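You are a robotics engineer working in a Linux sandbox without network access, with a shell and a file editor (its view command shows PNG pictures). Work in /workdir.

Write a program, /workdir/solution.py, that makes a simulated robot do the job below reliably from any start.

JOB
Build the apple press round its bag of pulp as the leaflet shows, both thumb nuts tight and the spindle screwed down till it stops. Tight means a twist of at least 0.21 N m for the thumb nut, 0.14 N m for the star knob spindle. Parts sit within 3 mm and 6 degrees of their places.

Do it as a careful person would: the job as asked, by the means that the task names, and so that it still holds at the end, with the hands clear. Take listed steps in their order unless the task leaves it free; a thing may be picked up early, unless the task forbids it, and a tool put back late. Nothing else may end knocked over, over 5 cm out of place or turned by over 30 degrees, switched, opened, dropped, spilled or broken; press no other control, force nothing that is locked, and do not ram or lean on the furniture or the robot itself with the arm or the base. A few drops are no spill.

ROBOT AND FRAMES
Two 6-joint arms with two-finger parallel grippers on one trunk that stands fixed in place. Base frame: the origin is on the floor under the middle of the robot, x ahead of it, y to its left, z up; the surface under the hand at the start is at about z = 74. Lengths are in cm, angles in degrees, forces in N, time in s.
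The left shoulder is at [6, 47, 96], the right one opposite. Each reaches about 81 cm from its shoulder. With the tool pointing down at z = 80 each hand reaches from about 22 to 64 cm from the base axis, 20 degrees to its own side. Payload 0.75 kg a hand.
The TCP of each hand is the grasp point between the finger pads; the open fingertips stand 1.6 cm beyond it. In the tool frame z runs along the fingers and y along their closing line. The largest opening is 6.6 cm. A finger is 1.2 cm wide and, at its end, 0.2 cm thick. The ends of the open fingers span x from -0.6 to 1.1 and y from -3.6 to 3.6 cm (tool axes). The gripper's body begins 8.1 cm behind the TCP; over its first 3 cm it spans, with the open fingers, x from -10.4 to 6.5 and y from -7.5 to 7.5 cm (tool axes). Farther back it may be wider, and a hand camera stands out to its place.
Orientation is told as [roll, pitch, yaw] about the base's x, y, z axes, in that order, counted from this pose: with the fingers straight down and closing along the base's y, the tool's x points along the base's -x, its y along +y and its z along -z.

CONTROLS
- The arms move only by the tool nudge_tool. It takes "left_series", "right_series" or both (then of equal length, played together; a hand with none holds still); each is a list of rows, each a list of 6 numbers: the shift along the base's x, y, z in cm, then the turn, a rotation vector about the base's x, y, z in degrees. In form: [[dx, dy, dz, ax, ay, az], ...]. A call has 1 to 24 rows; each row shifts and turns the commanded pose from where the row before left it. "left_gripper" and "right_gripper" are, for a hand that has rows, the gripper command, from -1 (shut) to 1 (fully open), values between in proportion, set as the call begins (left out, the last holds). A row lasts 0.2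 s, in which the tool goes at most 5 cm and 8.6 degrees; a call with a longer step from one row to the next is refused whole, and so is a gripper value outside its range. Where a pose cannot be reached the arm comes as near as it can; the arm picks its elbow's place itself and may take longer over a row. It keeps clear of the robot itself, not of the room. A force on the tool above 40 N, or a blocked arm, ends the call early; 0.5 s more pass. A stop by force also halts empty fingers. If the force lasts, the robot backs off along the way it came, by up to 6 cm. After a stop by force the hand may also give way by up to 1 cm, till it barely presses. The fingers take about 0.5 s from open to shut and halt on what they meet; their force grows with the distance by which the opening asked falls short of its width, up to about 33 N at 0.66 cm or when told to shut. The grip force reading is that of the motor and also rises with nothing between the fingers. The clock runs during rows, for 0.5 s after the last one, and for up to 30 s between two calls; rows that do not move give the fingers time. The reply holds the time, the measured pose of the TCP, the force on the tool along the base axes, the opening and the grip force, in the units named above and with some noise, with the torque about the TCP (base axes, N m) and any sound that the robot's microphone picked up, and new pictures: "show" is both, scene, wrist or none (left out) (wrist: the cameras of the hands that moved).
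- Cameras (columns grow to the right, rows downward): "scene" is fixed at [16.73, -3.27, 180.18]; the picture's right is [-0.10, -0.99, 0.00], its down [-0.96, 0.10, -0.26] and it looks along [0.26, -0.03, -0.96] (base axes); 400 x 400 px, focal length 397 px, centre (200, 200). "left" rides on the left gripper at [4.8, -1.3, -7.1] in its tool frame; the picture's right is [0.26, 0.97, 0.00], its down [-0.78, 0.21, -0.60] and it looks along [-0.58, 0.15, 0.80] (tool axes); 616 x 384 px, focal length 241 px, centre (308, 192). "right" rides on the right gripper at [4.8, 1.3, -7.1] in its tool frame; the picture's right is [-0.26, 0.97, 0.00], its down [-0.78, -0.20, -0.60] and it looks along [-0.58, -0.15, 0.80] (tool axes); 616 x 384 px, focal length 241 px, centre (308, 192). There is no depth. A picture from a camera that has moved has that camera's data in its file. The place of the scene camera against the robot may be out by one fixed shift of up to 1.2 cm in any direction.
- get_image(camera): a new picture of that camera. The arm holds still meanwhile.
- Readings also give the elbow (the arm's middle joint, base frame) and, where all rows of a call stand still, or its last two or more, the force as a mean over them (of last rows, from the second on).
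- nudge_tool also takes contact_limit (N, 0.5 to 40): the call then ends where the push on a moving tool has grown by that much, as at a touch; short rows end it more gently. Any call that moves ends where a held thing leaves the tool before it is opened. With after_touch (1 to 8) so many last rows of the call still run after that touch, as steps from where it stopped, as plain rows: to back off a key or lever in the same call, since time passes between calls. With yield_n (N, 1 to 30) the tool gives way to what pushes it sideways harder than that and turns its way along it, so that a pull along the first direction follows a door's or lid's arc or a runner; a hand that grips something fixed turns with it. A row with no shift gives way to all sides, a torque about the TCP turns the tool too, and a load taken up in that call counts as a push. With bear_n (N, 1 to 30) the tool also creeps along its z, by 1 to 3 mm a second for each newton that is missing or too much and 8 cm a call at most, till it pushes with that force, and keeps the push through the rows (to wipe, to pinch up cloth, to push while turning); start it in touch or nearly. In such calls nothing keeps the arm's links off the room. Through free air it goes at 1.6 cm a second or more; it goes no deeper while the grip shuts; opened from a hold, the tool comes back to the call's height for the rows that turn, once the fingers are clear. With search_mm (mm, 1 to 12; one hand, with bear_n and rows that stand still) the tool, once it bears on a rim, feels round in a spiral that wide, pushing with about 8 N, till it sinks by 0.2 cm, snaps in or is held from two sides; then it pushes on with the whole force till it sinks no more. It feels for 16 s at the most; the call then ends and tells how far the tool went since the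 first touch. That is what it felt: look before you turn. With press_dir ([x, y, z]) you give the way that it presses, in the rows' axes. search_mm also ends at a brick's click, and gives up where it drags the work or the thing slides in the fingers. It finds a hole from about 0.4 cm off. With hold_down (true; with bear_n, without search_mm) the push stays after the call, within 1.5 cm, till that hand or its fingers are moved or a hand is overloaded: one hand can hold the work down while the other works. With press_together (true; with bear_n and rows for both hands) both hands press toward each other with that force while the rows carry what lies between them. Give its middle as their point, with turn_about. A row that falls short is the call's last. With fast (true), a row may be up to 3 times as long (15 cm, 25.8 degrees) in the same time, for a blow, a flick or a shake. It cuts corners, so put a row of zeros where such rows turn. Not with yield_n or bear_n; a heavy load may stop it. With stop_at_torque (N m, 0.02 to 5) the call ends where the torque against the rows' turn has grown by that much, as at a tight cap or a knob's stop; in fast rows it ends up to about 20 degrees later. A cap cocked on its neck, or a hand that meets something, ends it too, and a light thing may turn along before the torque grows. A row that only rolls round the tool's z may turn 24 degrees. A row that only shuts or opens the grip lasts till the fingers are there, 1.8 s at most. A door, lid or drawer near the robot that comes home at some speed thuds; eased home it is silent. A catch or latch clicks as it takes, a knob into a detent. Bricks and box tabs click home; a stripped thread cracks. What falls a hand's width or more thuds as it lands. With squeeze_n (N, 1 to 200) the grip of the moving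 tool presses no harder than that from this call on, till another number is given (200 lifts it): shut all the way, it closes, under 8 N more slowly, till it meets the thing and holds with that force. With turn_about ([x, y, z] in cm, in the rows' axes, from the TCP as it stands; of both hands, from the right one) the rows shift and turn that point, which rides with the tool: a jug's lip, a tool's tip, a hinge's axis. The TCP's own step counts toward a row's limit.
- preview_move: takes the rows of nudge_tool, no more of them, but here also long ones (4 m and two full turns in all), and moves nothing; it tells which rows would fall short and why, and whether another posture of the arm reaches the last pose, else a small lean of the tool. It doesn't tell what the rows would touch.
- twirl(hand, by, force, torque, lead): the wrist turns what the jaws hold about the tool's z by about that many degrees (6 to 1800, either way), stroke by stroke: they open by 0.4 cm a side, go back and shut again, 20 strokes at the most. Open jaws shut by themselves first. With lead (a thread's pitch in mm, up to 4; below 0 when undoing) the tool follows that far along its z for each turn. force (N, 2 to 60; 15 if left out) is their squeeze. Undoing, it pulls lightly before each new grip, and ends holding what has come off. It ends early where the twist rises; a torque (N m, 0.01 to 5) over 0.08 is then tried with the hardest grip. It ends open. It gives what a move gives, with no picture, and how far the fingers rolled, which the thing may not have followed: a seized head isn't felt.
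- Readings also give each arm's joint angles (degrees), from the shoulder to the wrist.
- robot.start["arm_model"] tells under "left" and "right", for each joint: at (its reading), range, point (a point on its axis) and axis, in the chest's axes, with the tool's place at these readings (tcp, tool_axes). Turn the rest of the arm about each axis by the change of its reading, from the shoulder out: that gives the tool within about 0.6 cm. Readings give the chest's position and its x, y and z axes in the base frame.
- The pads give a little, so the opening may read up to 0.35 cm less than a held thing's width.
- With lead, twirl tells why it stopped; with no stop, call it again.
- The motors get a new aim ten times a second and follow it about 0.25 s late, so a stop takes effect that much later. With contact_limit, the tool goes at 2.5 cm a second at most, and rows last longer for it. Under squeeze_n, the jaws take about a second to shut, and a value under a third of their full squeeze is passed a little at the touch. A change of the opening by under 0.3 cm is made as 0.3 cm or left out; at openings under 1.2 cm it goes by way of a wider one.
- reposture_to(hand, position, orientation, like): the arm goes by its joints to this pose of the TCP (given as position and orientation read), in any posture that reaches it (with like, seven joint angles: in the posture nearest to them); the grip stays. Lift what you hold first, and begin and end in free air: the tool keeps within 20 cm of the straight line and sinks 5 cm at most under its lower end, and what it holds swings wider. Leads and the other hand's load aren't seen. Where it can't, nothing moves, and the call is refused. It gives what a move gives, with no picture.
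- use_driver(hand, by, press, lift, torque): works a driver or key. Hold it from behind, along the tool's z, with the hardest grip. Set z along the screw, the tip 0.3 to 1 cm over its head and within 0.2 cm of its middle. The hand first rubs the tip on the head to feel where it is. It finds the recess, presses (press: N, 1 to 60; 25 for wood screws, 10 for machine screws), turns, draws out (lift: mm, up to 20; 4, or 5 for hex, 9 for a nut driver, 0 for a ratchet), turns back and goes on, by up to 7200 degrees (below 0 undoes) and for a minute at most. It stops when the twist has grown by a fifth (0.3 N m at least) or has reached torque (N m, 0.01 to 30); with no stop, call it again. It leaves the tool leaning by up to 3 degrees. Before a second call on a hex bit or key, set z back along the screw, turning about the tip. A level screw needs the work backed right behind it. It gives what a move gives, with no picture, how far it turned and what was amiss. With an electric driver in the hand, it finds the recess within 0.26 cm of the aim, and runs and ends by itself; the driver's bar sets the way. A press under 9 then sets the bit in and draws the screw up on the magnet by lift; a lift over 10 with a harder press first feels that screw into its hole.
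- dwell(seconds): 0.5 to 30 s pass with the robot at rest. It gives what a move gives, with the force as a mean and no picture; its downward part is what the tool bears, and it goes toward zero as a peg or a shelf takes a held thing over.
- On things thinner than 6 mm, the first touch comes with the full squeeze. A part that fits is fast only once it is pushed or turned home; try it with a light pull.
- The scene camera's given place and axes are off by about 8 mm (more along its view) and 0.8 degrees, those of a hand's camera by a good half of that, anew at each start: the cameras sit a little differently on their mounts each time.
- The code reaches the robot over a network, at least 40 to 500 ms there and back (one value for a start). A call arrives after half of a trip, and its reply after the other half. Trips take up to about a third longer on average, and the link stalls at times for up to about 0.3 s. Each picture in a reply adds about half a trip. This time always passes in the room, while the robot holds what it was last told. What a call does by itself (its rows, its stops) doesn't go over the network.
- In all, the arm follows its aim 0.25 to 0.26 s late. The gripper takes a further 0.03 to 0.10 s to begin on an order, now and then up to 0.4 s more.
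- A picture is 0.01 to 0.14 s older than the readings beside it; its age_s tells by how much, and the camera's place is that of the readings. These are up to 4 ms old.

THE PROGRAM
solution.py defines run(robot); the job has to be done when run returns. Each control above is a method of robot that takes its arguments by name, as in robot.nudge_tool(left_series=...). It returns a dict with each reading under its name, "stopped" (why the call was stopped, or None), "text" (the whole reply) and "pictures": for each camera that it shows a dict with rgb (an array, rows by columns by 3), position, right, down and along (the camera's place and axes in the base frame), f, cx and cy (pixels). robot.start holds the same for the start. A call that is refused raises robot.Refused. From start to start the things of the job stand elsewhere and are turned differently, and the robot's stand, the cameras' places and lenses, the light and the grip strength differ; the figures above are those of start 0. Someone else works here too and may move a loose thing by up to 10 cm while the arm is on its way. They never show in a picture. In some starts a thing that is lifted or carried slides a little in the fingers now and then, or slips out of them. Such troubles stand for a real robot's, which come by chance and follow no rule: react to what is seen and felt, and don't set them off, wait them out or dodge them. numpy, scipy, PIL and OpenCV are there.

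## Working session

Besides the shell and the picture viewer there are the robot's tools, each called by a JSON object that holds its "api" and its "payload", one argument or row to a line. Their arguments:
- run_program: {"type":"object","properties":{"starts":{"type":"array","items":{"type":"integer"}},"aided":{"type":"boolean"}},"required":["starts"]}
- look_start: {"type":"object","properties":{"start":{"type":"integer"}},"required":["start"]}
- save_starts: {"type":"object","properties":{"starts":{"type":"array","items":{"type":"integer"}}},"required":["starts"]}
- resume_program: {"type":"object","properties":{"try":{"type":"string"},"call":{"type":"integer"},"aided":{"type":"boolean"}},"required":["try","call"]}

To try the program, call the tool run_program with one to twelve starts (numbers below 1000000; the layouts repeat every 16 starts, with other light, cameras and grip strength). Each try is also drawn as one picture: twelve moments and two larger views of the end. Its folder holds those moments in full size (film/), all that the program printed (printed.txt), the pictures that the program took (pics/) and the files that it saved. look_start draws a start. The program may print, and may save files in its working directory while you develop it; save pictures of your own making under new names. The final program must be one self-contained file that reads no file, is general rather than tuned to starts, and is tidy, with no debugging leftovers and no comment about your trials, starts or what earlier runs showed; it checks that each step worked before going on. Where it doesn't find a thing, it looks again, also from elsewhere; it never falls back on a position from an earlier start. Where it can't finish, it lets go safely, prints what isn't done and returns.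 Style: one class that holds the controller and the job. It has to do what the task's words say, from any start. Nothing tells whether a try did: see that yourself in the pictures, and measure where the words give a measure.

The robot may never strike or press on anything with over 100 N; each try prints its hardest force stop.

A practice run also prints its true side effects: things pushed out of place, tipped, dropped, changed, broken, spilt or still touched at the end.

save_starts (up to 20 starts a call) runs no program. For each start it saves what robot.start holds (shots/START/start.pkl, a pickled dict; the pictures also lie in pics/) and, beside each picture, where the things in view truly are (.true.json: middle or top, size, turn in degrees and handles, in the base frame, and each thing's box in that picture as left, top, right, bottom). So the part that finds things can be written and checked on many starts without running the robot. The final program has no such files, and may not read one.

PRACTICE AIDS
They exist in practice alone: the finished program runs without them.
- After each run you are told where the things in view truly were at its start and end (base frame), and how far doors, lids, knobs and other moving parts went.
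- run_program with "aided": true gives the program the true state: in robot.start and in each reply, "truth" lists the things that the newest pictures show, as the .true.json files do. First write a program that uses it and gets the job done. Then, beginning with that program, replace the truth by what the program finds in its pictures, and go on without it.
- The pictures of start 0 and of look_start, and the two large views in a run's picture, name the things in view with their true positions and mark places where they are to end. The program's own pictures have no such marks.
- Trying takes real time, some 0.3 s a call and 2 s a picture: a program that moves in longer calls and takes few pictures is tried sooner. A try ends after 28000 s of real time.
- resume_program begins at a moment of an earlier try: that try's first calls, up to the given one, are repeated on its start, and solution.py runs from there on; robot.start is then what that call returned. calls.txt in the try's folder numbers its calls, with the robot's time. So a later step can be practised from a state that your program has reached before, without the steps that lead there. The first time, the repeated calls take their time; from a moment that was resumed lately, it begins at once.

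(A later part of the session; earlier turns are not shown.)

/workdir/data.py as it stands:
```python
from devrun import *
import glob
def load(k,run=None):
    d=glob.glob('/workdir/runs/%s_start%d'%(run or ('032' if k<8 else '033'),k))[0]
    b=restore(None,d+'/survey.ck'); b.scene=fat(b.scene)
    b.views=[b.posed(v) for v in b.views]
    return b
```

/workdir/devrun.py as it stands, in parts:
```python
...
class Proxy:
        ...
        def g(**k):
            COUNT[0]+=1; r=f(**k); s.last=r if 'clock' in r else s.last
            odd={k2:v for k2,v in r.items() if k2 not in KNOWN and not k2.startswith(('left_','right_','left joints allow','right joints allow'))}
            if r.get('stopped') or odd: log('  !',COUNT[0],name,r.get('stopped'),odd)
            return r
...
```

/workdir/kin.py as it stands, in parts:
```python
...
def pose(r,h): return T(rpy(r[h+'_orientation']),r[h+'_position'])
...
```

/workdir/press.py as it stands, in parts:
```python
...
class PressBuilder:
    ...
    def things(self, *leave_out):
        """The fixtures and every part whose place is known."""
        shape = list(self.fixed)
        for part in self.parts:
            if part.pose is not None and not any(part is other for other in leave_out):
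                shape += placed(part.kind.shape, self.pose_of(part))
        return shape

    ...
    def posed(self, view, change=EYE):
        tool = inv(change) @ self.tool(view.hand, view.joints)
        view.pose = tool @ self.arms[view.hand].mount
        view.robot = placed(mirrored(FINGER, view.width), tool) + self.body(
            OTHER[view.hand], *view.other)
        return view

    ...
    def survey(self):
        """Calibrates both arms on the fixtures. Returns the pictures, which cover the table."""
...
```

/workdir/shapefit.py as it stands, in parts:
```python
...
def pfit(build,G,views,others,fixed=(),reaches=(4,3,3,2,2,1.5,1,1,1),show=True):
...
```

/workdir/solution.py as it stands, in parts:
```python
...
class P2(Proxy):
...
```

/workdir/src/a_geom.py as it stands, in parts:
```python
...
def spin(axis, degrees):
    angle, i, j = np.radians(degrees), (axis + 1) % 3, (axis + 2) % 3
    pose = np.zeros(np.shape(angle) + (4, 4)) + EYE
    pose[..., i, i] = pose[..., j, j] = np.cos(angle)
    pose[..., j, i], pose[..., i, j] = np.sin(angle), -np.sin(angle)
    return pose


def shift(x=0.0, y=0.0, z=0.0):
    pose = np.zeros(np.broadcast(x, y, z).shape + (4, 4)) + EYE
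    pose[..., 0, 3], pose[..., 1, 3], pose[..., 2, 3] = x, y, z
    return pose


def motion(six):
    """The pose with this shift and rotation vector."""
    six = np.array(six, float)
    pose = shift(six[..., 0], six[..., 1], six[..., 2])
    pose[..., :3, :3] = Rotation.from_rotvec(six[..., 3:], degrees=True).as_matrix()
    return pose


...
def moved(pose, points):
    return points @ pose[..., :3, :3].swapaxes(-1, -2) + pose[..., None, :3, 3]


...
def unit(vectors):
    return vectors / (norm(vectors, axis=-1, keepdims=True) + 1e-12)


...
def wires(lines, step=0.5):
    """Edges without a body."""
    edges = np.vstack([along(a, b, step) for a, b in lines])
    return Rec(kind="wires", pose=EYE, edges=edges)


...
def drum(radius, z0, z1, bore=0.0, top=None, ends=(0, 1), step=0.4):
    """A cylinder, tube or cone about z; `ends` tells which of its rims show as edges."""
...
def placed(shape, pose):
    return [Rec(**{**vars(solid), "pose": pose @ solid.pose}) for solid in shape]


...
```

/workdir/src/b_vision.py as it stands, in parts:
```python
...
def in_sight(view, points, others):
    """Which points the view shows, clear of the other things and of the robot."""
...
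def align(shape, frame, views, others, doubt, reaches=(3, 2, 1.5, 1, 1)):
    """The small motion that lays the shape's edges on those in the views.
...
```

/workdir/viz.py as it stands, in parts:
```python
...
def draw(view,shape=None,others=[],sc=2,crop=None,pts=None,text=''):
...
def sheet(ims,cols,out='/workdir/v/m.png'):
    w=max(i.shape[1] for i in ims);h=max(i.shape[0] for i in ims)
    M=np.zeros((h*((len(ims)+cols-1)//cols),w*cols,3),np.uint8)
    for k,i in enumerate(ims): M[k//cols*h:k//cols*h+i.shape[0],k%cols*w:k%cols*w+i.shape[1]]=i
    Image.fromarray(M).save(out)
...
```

View /workdir/v/m1.png

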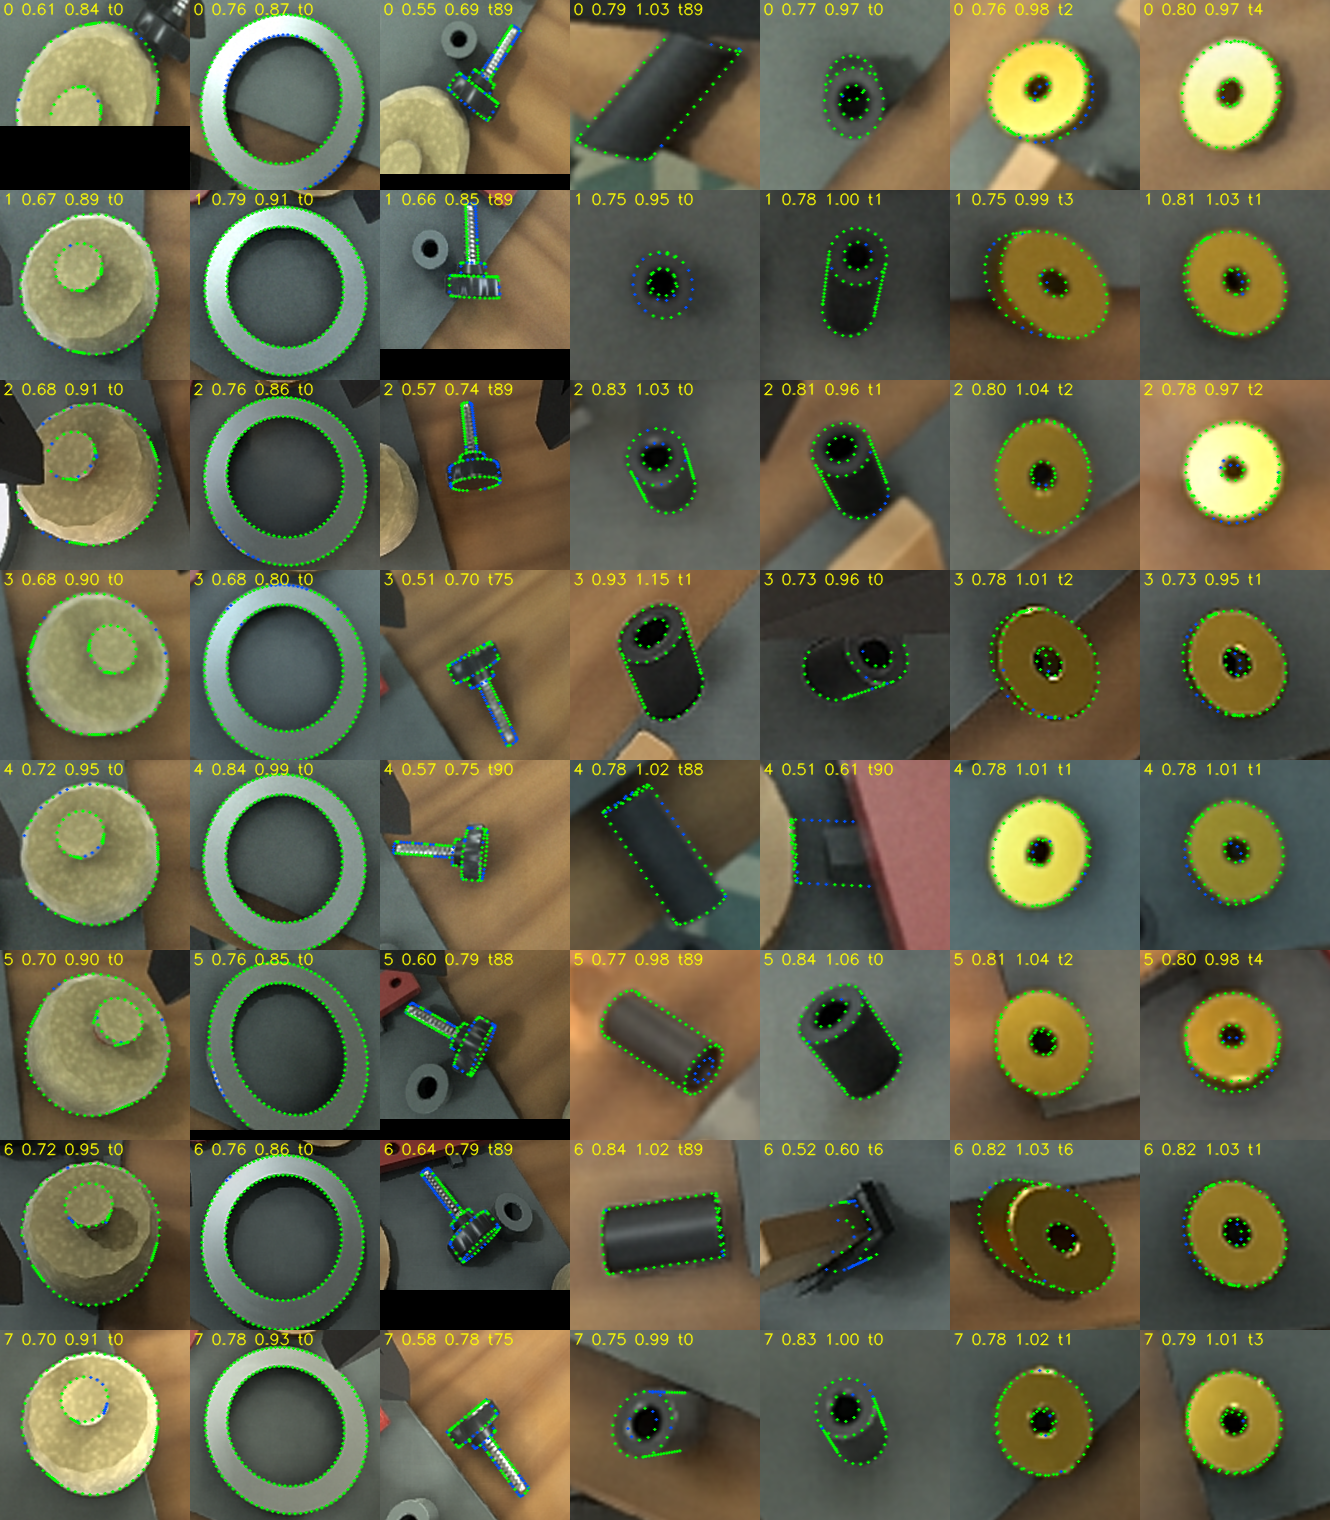

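View /workdir/v/m2.png

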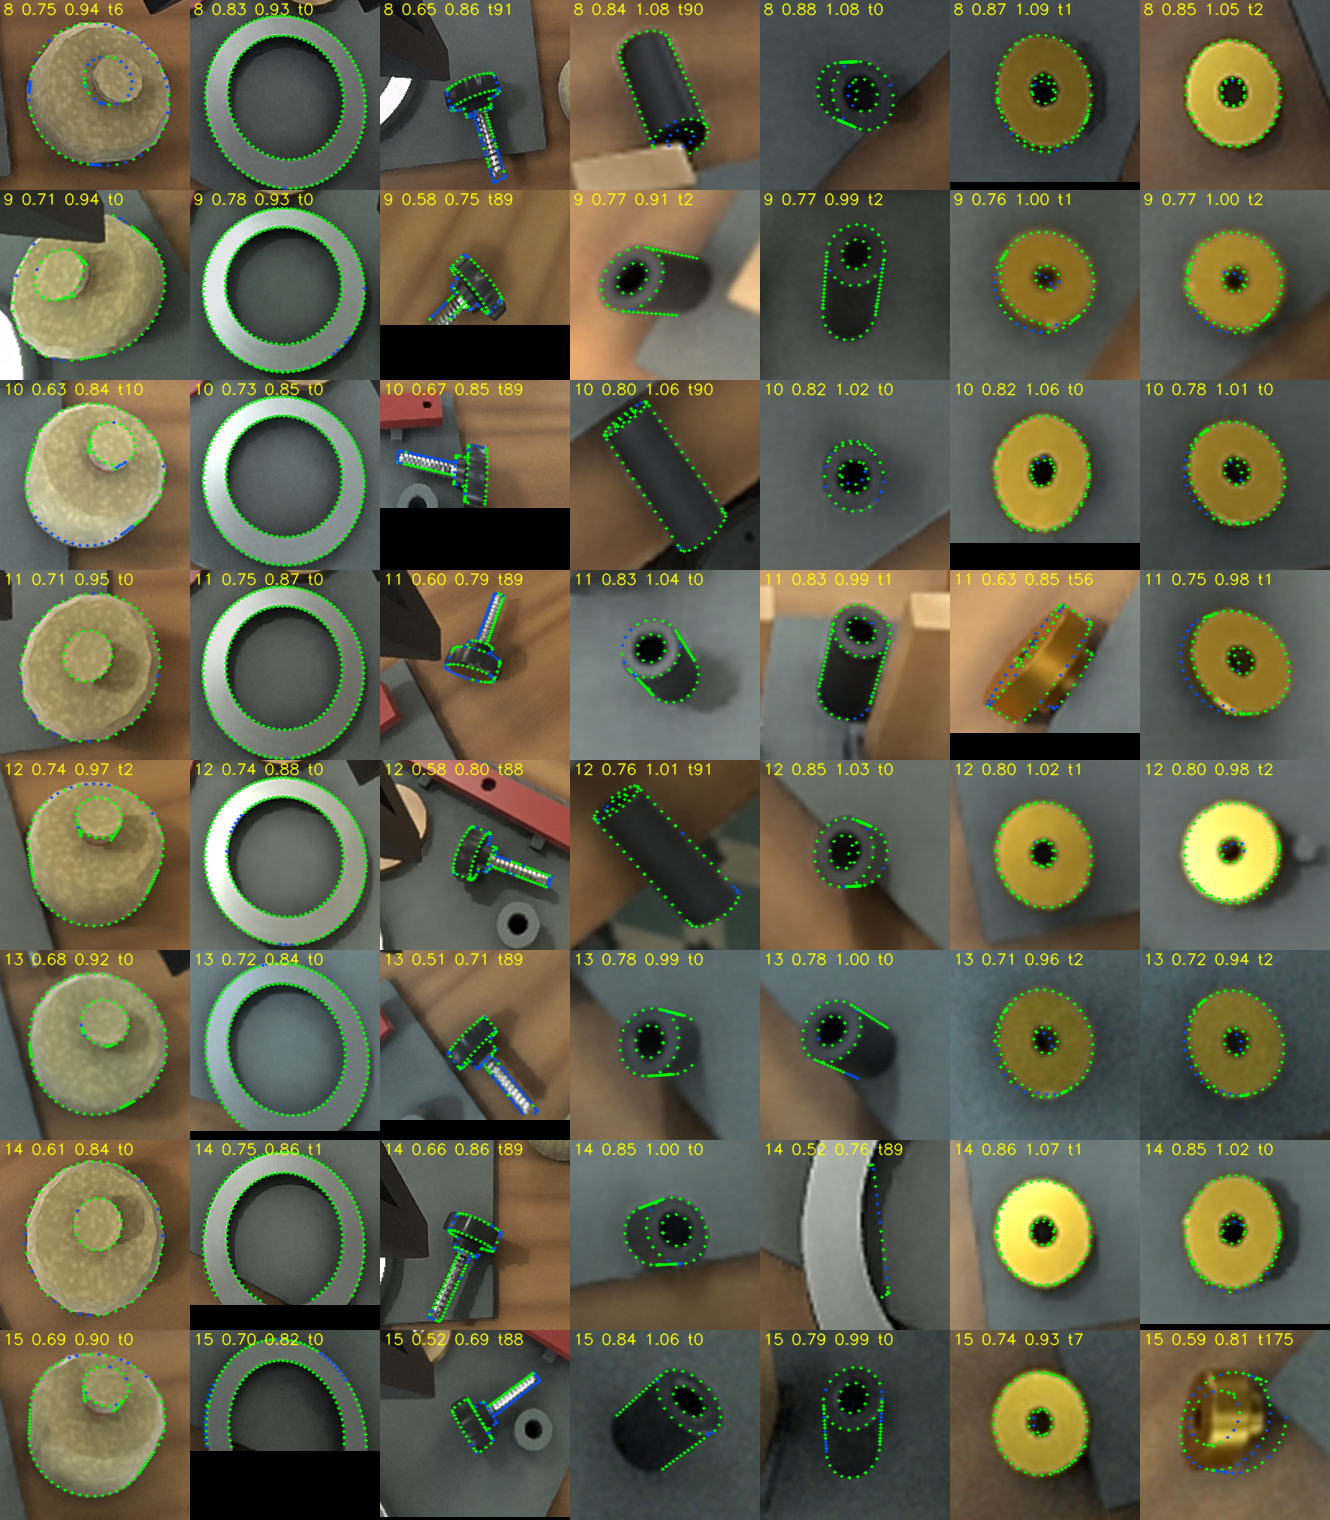

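```bash
cd /workdir && python -W ignore t13.py 6 -v | grep sleeve | cut -c1-130; cat shapefit.py | head -40
```

```text
  seed sleeve [-8.8  -2.    0.85] 0.58 0.39 0.69 198 5 [-11.34  -1.37   1.3 ] [ 1.   -0.01  0.08]
  seed sleeve [  0.   -32.4    0.85] 0.59 0.41 0.72 203 5 [ -0.38 -33.44   1.46] [0.97 0.26 0.03]
  seed sleeve [-16.4  42.8   0. ] 1.02 0.84 0.58 185 3 [-16.48  39.77   0.76] [-0.  1.  0.]
  sleeve w 1.02 s 0.84 c 0.58 [-0.59  0.09  0.04] [0.33 0.09 0.11] [-16.48  39.77   0.76] [-0.  1.  0.]
  seed sleeve [-8.8  -2.    0.85] 0.58 0.39 0.69 198 5 [-11.34  -1.37   1.3 ] [ 1.   -0.01  0.08]
  seed sleeve [  0.   -32.4    0.85] 0.59 0.41 0.72 203 5 [ -0.38 -33.44   1.46] [0.97 0.26 0.03]
  seed sleeve [-1.6  26.4   0.85] 0.59 0.43 0.53 252 5 [-1.31 26.45  0.7 ] [ 0.06 -0.    1.  ]
  seed sleeve [-1.2  14.4   0.85] 0.49 0.39 0.65 290 5 [-1.68 13.4   1.8 ] [ 0.35  0.93 -0.11]
  seed sleeve [-1.2  20.    0.85] 0.52 0.45 0.61 198 5 [-0.65 21.69  0.61] [-0.01 -0.08  1.  ]
  seed sleeve [-10.    26.     0.85] 0.6 0.52 0.5 198 5 [-8.77 27.53  0.85] [-0.03 -0.11  0.99]
  seed sleeve [-10.4   32.8    0.85] 0.57 0.47 0.6 169 5 [-9.01 32.08  2.03] [-0.06  1.   -0.03]
  seed sleeve [-8.   -4.4   0.85] 0.44 0.41 0.68 194 5 [-6.79 -5.53  1.5 ] [-0.35  0.93 -0.12]
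  sleeve w 0.60 s 0.52 c 0.50 [-0.99  0.03  0.05] [0.4  0.11 0.11] [-8.77 27.53  0.85] [-0.03 -0.11  0.99]
from devrun import *
def load(d):
    D=pickle.load(open(d+'/survey.pkl','rb')); b=PressBuilder.__new__(PressBuilder); vars(b).update(D['state']); b.fixed=fixtures()
    return b,[fat(v) for v in D['views']],D
def old_views(b,files):
    out=[]
    for f in files:
        for c in pickle.load(open(f,'rb'))['shots']:
            if c['cam']=='scene' or c['state'][c['cam']+'_grip_width']<6: continue
            v=view_of(c); h=c['cam']; v.hand=h; v.width=6.6; v.joints=unchain(h,inv(shoulder(h))@v.pose@inv(camera_mount(h))); v.other=(b.rest(h),6.6); b.posed(v)
            fit=b.fix(v,[.08]*3+[.12]*3)
            if fit.count>60 and fit.share>.5: b.posed(v,fit.change)
            out.append(v)
    return out
def pfit(build,G,views,others,fixed=(),reaches=(4,3,3,2,2,1.5,1,1,1),show=True):
    names=[k for k in G if k not in fixed]
    for reach in reaches:
        S=build(Rec(**G)); dS=[build(Rec(**{**G,k:G[k]+1e-4})) for k in names]; H=np.eye(len(names))*np.array([.05 if k[0]=='a' else 8 for k in names]); g=np.zeros(len(names)); sh=[]
        for v in views:
            eye=v.pose[:3,3]; E=outline(S,eye); m=in_sight(v,E[:,:3],S+others)
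            if m.sum()<3: continue
            uv,n=edge_normals(v,E[m]); o,c=nearest_edge(v,uv,n,reach); w=np.clip(c/15,0,1)/(1+(o/(.6*reach))**2); J=[]
            for d in dS:
                E2=outline(d,eye); J.append(((project(v,E2[m,:3])-uv)*n).sum(1)/1e-4 if len(E2)==len(E) else 0*o)
            J=np.array(J).T; H+=J.T@(J*w[:,None]); g+=J.T@(w*o); sh.append((c>0)&(abs(o)<.9))
        x=np.linalg.solve(H,g)
        for k,d in zip(names,x): G[k]+=d
    if show: print(round(np.concatenate(sh).mean(),2),' '.join(f'{k}={G[k]:.3f}' for k in G))
    return build(Rec(**G))
def best_views(V,S,others,n):
    c=np.mean([moved(s.pose,s.corners).mean(0) for s in S if s.kind!='wires'],0)
    sc=[len(seen_edges(v,S,others))/norm(v.pose[:3,3]-c) for v in V]; return [V[k] for k in np.argsort(sc)[::-1][:n]],c
```

```bash
cd /workdir && cat > t14.py <<'EOF'
from data import *
ims=[]
for k in (3,7,8,11,14,4):
    b=load(k); P=dict(pickle.load(open('v/found%d.pkl'%k,'rb')))['spindle']; c=moved(P,np.array([[0,0,4.2]]))[0]; T=b.things()
    vs=[v for v in b.views if in_sight(v,moved(P,SPINDLE.skin),T).mean()>.95]; vs.sort(key=lambda v:(c-v.pose[:3,3])@v.pose[:3,2])
    for v in vs[:2]: ims.append(draw(v,None,sc=170/(5.5*241/((c-v.pose[:3,3])@v.pose[:3,2])),crop=(c,170),text='%d'%k))
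sheet(ims,4)
EOF
python t14.py
```

```text
(no output)
```

View /workdir/v/m.png

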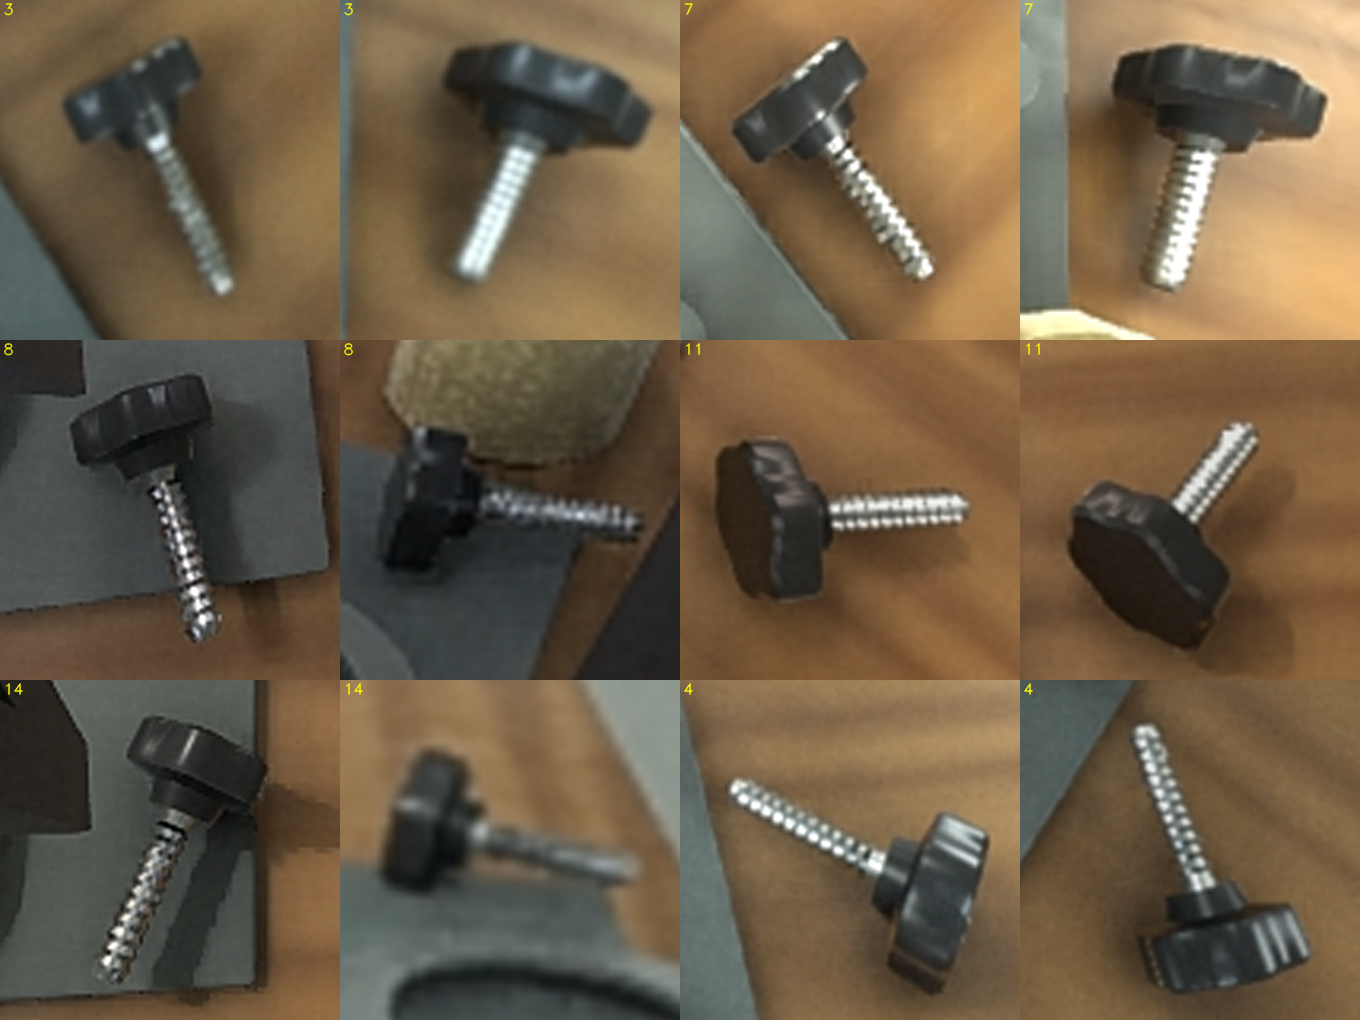

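```bash
cd /workdir && cat > t15.py <<'EOF'
from data import *
from shapefit import pfit
def star(g):
    a=np.radians(np.arange(0,361,7.5)); r=g.R+g.A*np.cos(6*a)+g.B*np.cos(12*a); S=[]
    for z in (g.z1,g.z2):
        p=np.c_[r*np.cos(a),r*np.sin(a),z+0*a]; S.append(wires(zip(p,p[1:]),5))
    S+=[drum(g.R-g.A-.02,g.z1,g.z2,step=0)]
    for k in range(6): S+=placed([drum(.55,g.z1,g.z2,ends=[],step=.4)],spin(Z,60*k)@shift(g.R+g.A+g.B-.55))
    S+=[drum(g.rs,0,g.z0,ends=[0],step=.27),drum(g.rh,g.z0,g.z1,ends=[0],step=.3)]
    return S
ims=[]
for k in (3,7,8,11,14,4,1,10):
    b=load(k); P=dict(pickle.load(open('v/found%d.pkl'%k,'rb')))['spindle']; c=moved(P,np.array([[0,0,4.2]]))[0]; T=b.things()
    for n,p in pickle.load(open('v/found%d.pkl'%k,'rb'))[:2]: T+=placed(getattr(press,n.upper()).shape,p)
    vs=[v for v in b.views if in_sight(v,moved(P,SPINDLE.skin),T).mean()>.8]; vs.sort(key=lambda v:(c-v.pose[:3,3])@v.pose[:3,2]); vs=vs[:6]
    for v in vs:
        f=b.fix(v,[.08]*3+[.12]*3)
        if f.share>.4 and f.count>60: b.posed(v,f.change)
    G=dict(R=2.15,A=.15,B=0,z0=5.2,z1=6.2,z2=7.7,rs=.47,rh=1.08,x=0,y=0,z=0,ax=0,ay=0,az=0)
    z=P[:3,2]; y=unit(np.cross(z,[0,0,1])); P[:3,:3]=np.c_[np.cross(y,z),y,z]
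    fits=[align(placed(star(Rec(**G)),P@spin(Z,a)),P@shift(z=6),vs,T,[.2]*3+[3,3,8]) for a in range(0,60,10)]
    i=np.argmax([f.share for f in fits]); P2=fits[i].change@P@spin(Z,10*i); print(k,[round(float(f.share),2) for f in fits],10*i+fits[i].six[5])
    S=pfit(lambda g:placed(star(g),P2@shift(z=6)@motion([g.x,g.y,g.z,g.ax,g.ay,g.az])@shift(z=-6)),G,vs,T,fixed=('z1',),reaches=(2,2,1.5,1,1,1))
    for v in vs[:1]: ims.append(draw(v,S,T,sc=170/(5.5*241/((c-v.pose[:3,3])@v.pose[:3,2])),crop=(c,170),text='%d'%k))
sheet(ims,4)
EOF
python t15.py | cut -c1-100
```

```text
3 [0.56, 0.55, 0.54, 0.52, 0.52, 0.55] 0.24884628983315216
0.74 R=2.164 A=0.175 B=0.064 z0=5.306 z1=6.200 z2=7.618 rs=0.337 rh=1.038 x=-0.001 y=0.047 z=0.028 a
7 [0.63, 0.62, 0.6, 0.59, 0.6, 0.62] -3.902551473983737
0.71 R=2.219 A=0.178 B=0.066 z0=5.297 z1=6.200 z2=7.573 rs=0.399 rh=1.095 x=0.019 y=0.070 z=0.036 ax
8 [0.69, 0.71, 0.67, 0.68, 0.69, 0.69] 1.7378552257680777
0.87 R=2.252 A=0.154 B=0.033 z0=5.328 z1=6.200 z2=7.681 rs=0.331 rh=1.082 x=-0.004 y=0.072 z=-0.048 
11 [0.64, 0.64, 0.63, 0.57, 0.64, 0.64] 57.374481066737744
0.74 R=2.231 A=0.189 B=0.031 z0=5.301 z1=6.200 z2=7.722 rs=0.412 rh=1.002 x=-0.035 y=0.053 z=-0.091 
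14 [0.74, 0.74, 0.7, 0.7, 0.72, 0.74] 2.583416666114937
0.83 R=2.127 A=0.129 B=0.038 z0=5.299 z1=6.200 z2=7.666 rs=0.439 rh=0.988 x=0.065 y=0.002 z=-0.019 a
4 [0.59, 0.58, 0.57, 0.57, 0.59, 0.59] -0.44185760539963687
0.67 R=2.145 A=0.158 B=0.078 z0=5.318 z1=6.200 z2=7.622 rs=0.358 rh=1.078 x=0.139 y=0.001 z=0.003 ax
1 [0.66, 0.66, 0.65, 0.64, 0.65, 0.64] -0.4148135102846572
0.71 R=2.087 A=0.188 B=0.099 z0=5.287 z1=6.200 z2=7.684 rs=0.381 rh=1.069 x=0.125 y=0.077 z=-0.001 a
10 [0.65, 0.65, 0.62, 0.58, 0.62, 0.64] -0.5313913318136638
0.78 R=2.185 A=0.142 B=0.012 z0=5.295 z1=6.200 z2=7.682 rs=0.423 rh=1.043 x=-0.030 y=0.007 z=-0.025 
```

View /workdir/v/m.png

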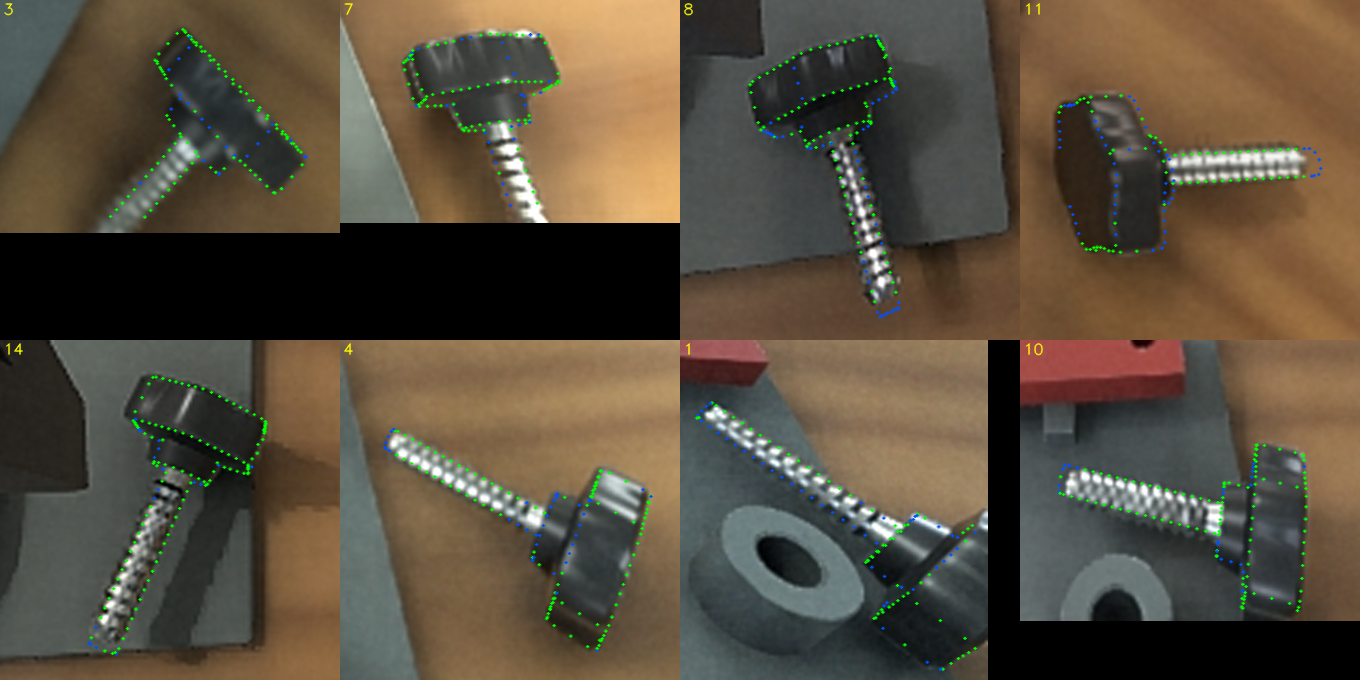

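```bash
cd /workdir && python -c "
from devrun import *
import glob,json
seen=set()
for d in glob.glob('runs/03[23]*'):
    n,st=pickle.load(open(d+'/survey.ck','rb'))
    for t in st['truth']:
        if t['name'] not in ('stave','cross beam','pressing plate','steel hoop','black sleeve','apple pulp bag') and (t['name'] not in seen or 'spin' in t['name']): seen.add(t['name']); print(d,{k:v for k,v in t.items() if k!='box'})
for f in glob.glob('shots/*/pics/*.true.json'):
    for t in json.load(open(f))['things']:
        if 'spin' in t['name']: print(f,{k:v for k,v in t.items() if k!='box'})
" | cut -c1-260
```

```text
runs/032_start2 {'name': 'thumb nut', 'centre': [36.9, 13.6, 75.7], 'size': [2.8, 2.8, 1.7], 'yaw': -23.0, 'tilt': 0, 'foot_top_z': [74.9, 76.6]}
runs/032_start2 {'name': 'star knob spindle', 'centre': [46.0, -51.5, 76.2], 'size': [5.0, 4.3, 7.4], 'yaw': -102.0, 'tilt': 90, 'foot_top_z': [74.0, 78.3]}
runs/032_start2 {'name': 'press base', 'centre': [51.7, -8.0, 83.7], 'size': [23.6, 18.5, 17.6], 'yaw': -90.0, 'tilt': 0, 'foot_top_z': [74.9, 92.5]}
runs/032_start2 {'name': 'press parts board', 'centre': [51.0, -8.0, 75.9], 'size': [78.0, 32.0, 3.9], 'yaw': -90.0, 'tilt': 0, 'foot_top_z': [74.0, 77.9]}
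runs/032_start2 {'name': 'press leaflet', 'centre': [81.8, -4.3, 87.3], 'size': [42.0, 19.3, 26.5], 'yaw': -96.0, 'tilt': 0, 'foot_top_z': [74.0, 100.5]}
runs/032_start2 {'name': 'yellow t-shirt', 'centre': [83.1, 46.8, 77.2], 'corners': [[73.1, 39.7, 74.4], [78.0, 36.7, 74.4], [94.8, 51.5, 74.8], [87.5, 56.7, 74.2]], 'top_z': 85.1, 'own_corners': [[83.5, 38.9, 74.1], [82.7, 46.1, 74.1], [92.9, 51.7, 74.1], [75
runs/032_start2 {'name': 'address label', 'centre': [58.5, 68.0, 81.5], 'size': [7.6, 11.4, 0.0], 'yaw': -90.0, 'tilt': 0, 'foot_top_z': [81.4, 81.6]}
runs/032_start2 {'name': 'gingham napkin', 'centre': [83.2, -61.4, 76.1], 'corners': [[77.4, -67.3, 75.4], [87.6, -67.0, 75.0], [87.0, -53.7, 75.8], [79.7, -52.6, 74.8]], 'top_z': 80.8, 'own_corners': [[79.7, -52.6, 74.8], [82.3, -65.2, 74.1], [79.5, -68.5, 74
```

```bash
cd /workdir && sed -i 's/G=dict(R=2.15,A=.15,B=0,z0=5.2,z1=6.2,z2=7.7,rs=.47/G=dict(R=2.22,A=.25,B=0,z0=5.3,z1=6.2,z2=7.68,rs=.47/; s/for a in range(0,60,10)\]/for a in [0,30]]/; s/i=np.argmax(\[f.share for f in fits\]); P2=fits\[i\].change@P@spin(Z,10\*i)/i=1; P2=fits[i].change@P@spin(Z,30)/; s/drum(g.rs,0,g.z0/drum(g.rs,.28,g.z0/' t15.py && python t15.py | cut -c1-150
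```

```text
3 [0.56, 0.51] 5.172276169424323
0.65 R=2.211 A=0.055 B=0.132 z0=5.300 z1=6.200 z2=7.571 rs=0.342 rh=1.027 x=0.123 y=-0.060 z=0.052 ax=0.391 ay=0.358 az=-5.797
7 [0.68, 0.58] 5.862443242345196
0.68 R=2.263 A=0.000 B=0.096 z0=5.300 z1=6.200 z2=7.563 rs=0.401 rh=1.094 x=0.078 y=0.012 z=0.035 ax=0.277 ay=0.874 az=-7.976
8 [0.71, 0.64] 20.730928524776218
0.86 R=2.215 A=0.106 B=0.053 z0=5.300 z1=6.200 z2=7.654 rs=0.316 rh=1.108 x=0.010 y=0.028 z=0.002 ax=-1.174 ay=-0.549 az=11.307
11 [0.68, 0.51] 11.138607220827694
0.74 R=2.260 A=-0.093 B=0.039 z0=5.300 z1=6.200 z2=7.699 rs=0.416 rh=1.009 x=-0.088 y=0.060 z=-0.088 ax=-1.160 ay=-1.313 az=0.731
14 [0.72, 0.7] 19.83373148506557
0.81 R=2.180 A=0.192 B=0.121 z0=5.300 z1=6.200 z2=7.683 rs=0.432 rh=1.042 x=0.026 y=-0.035 z=-0.004 ax=0.044 ay=-0.452 az=4.382
4 [0.61, 0.61] 15.622213642951142
0.69 R=2.230 A=0.092 B=0.077 z0=5.300 z1=6.200 z2=7.628 rs=0.369 rh=1.067 x=0.043 y=-0.030 z=0.001 ax=0.024 ay=-0.724 az=3.780
1 [0.69, 0.65] 4.0332976841796695
0.72 R=2.232 A=0.100 B=0.037 z0=5.300 z1=6.200 z2=7.692 rs=0.399 rh=1.055 x=0.104 y=0.022 z=-0.010 ax=-0.314 ay=-0.466 az=-9.152
10 [0.68, 0.57] 2.83005601431387
0.71 R=2.178 A=0.098 B=0.149 z0=5.300 z1=6.200 z2=7.686 rs=0.420 rh=1.035 x=-0.025 y=0.041 z=-0.028 ax=-0.347 ay=-0.994 az=-9.697
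```

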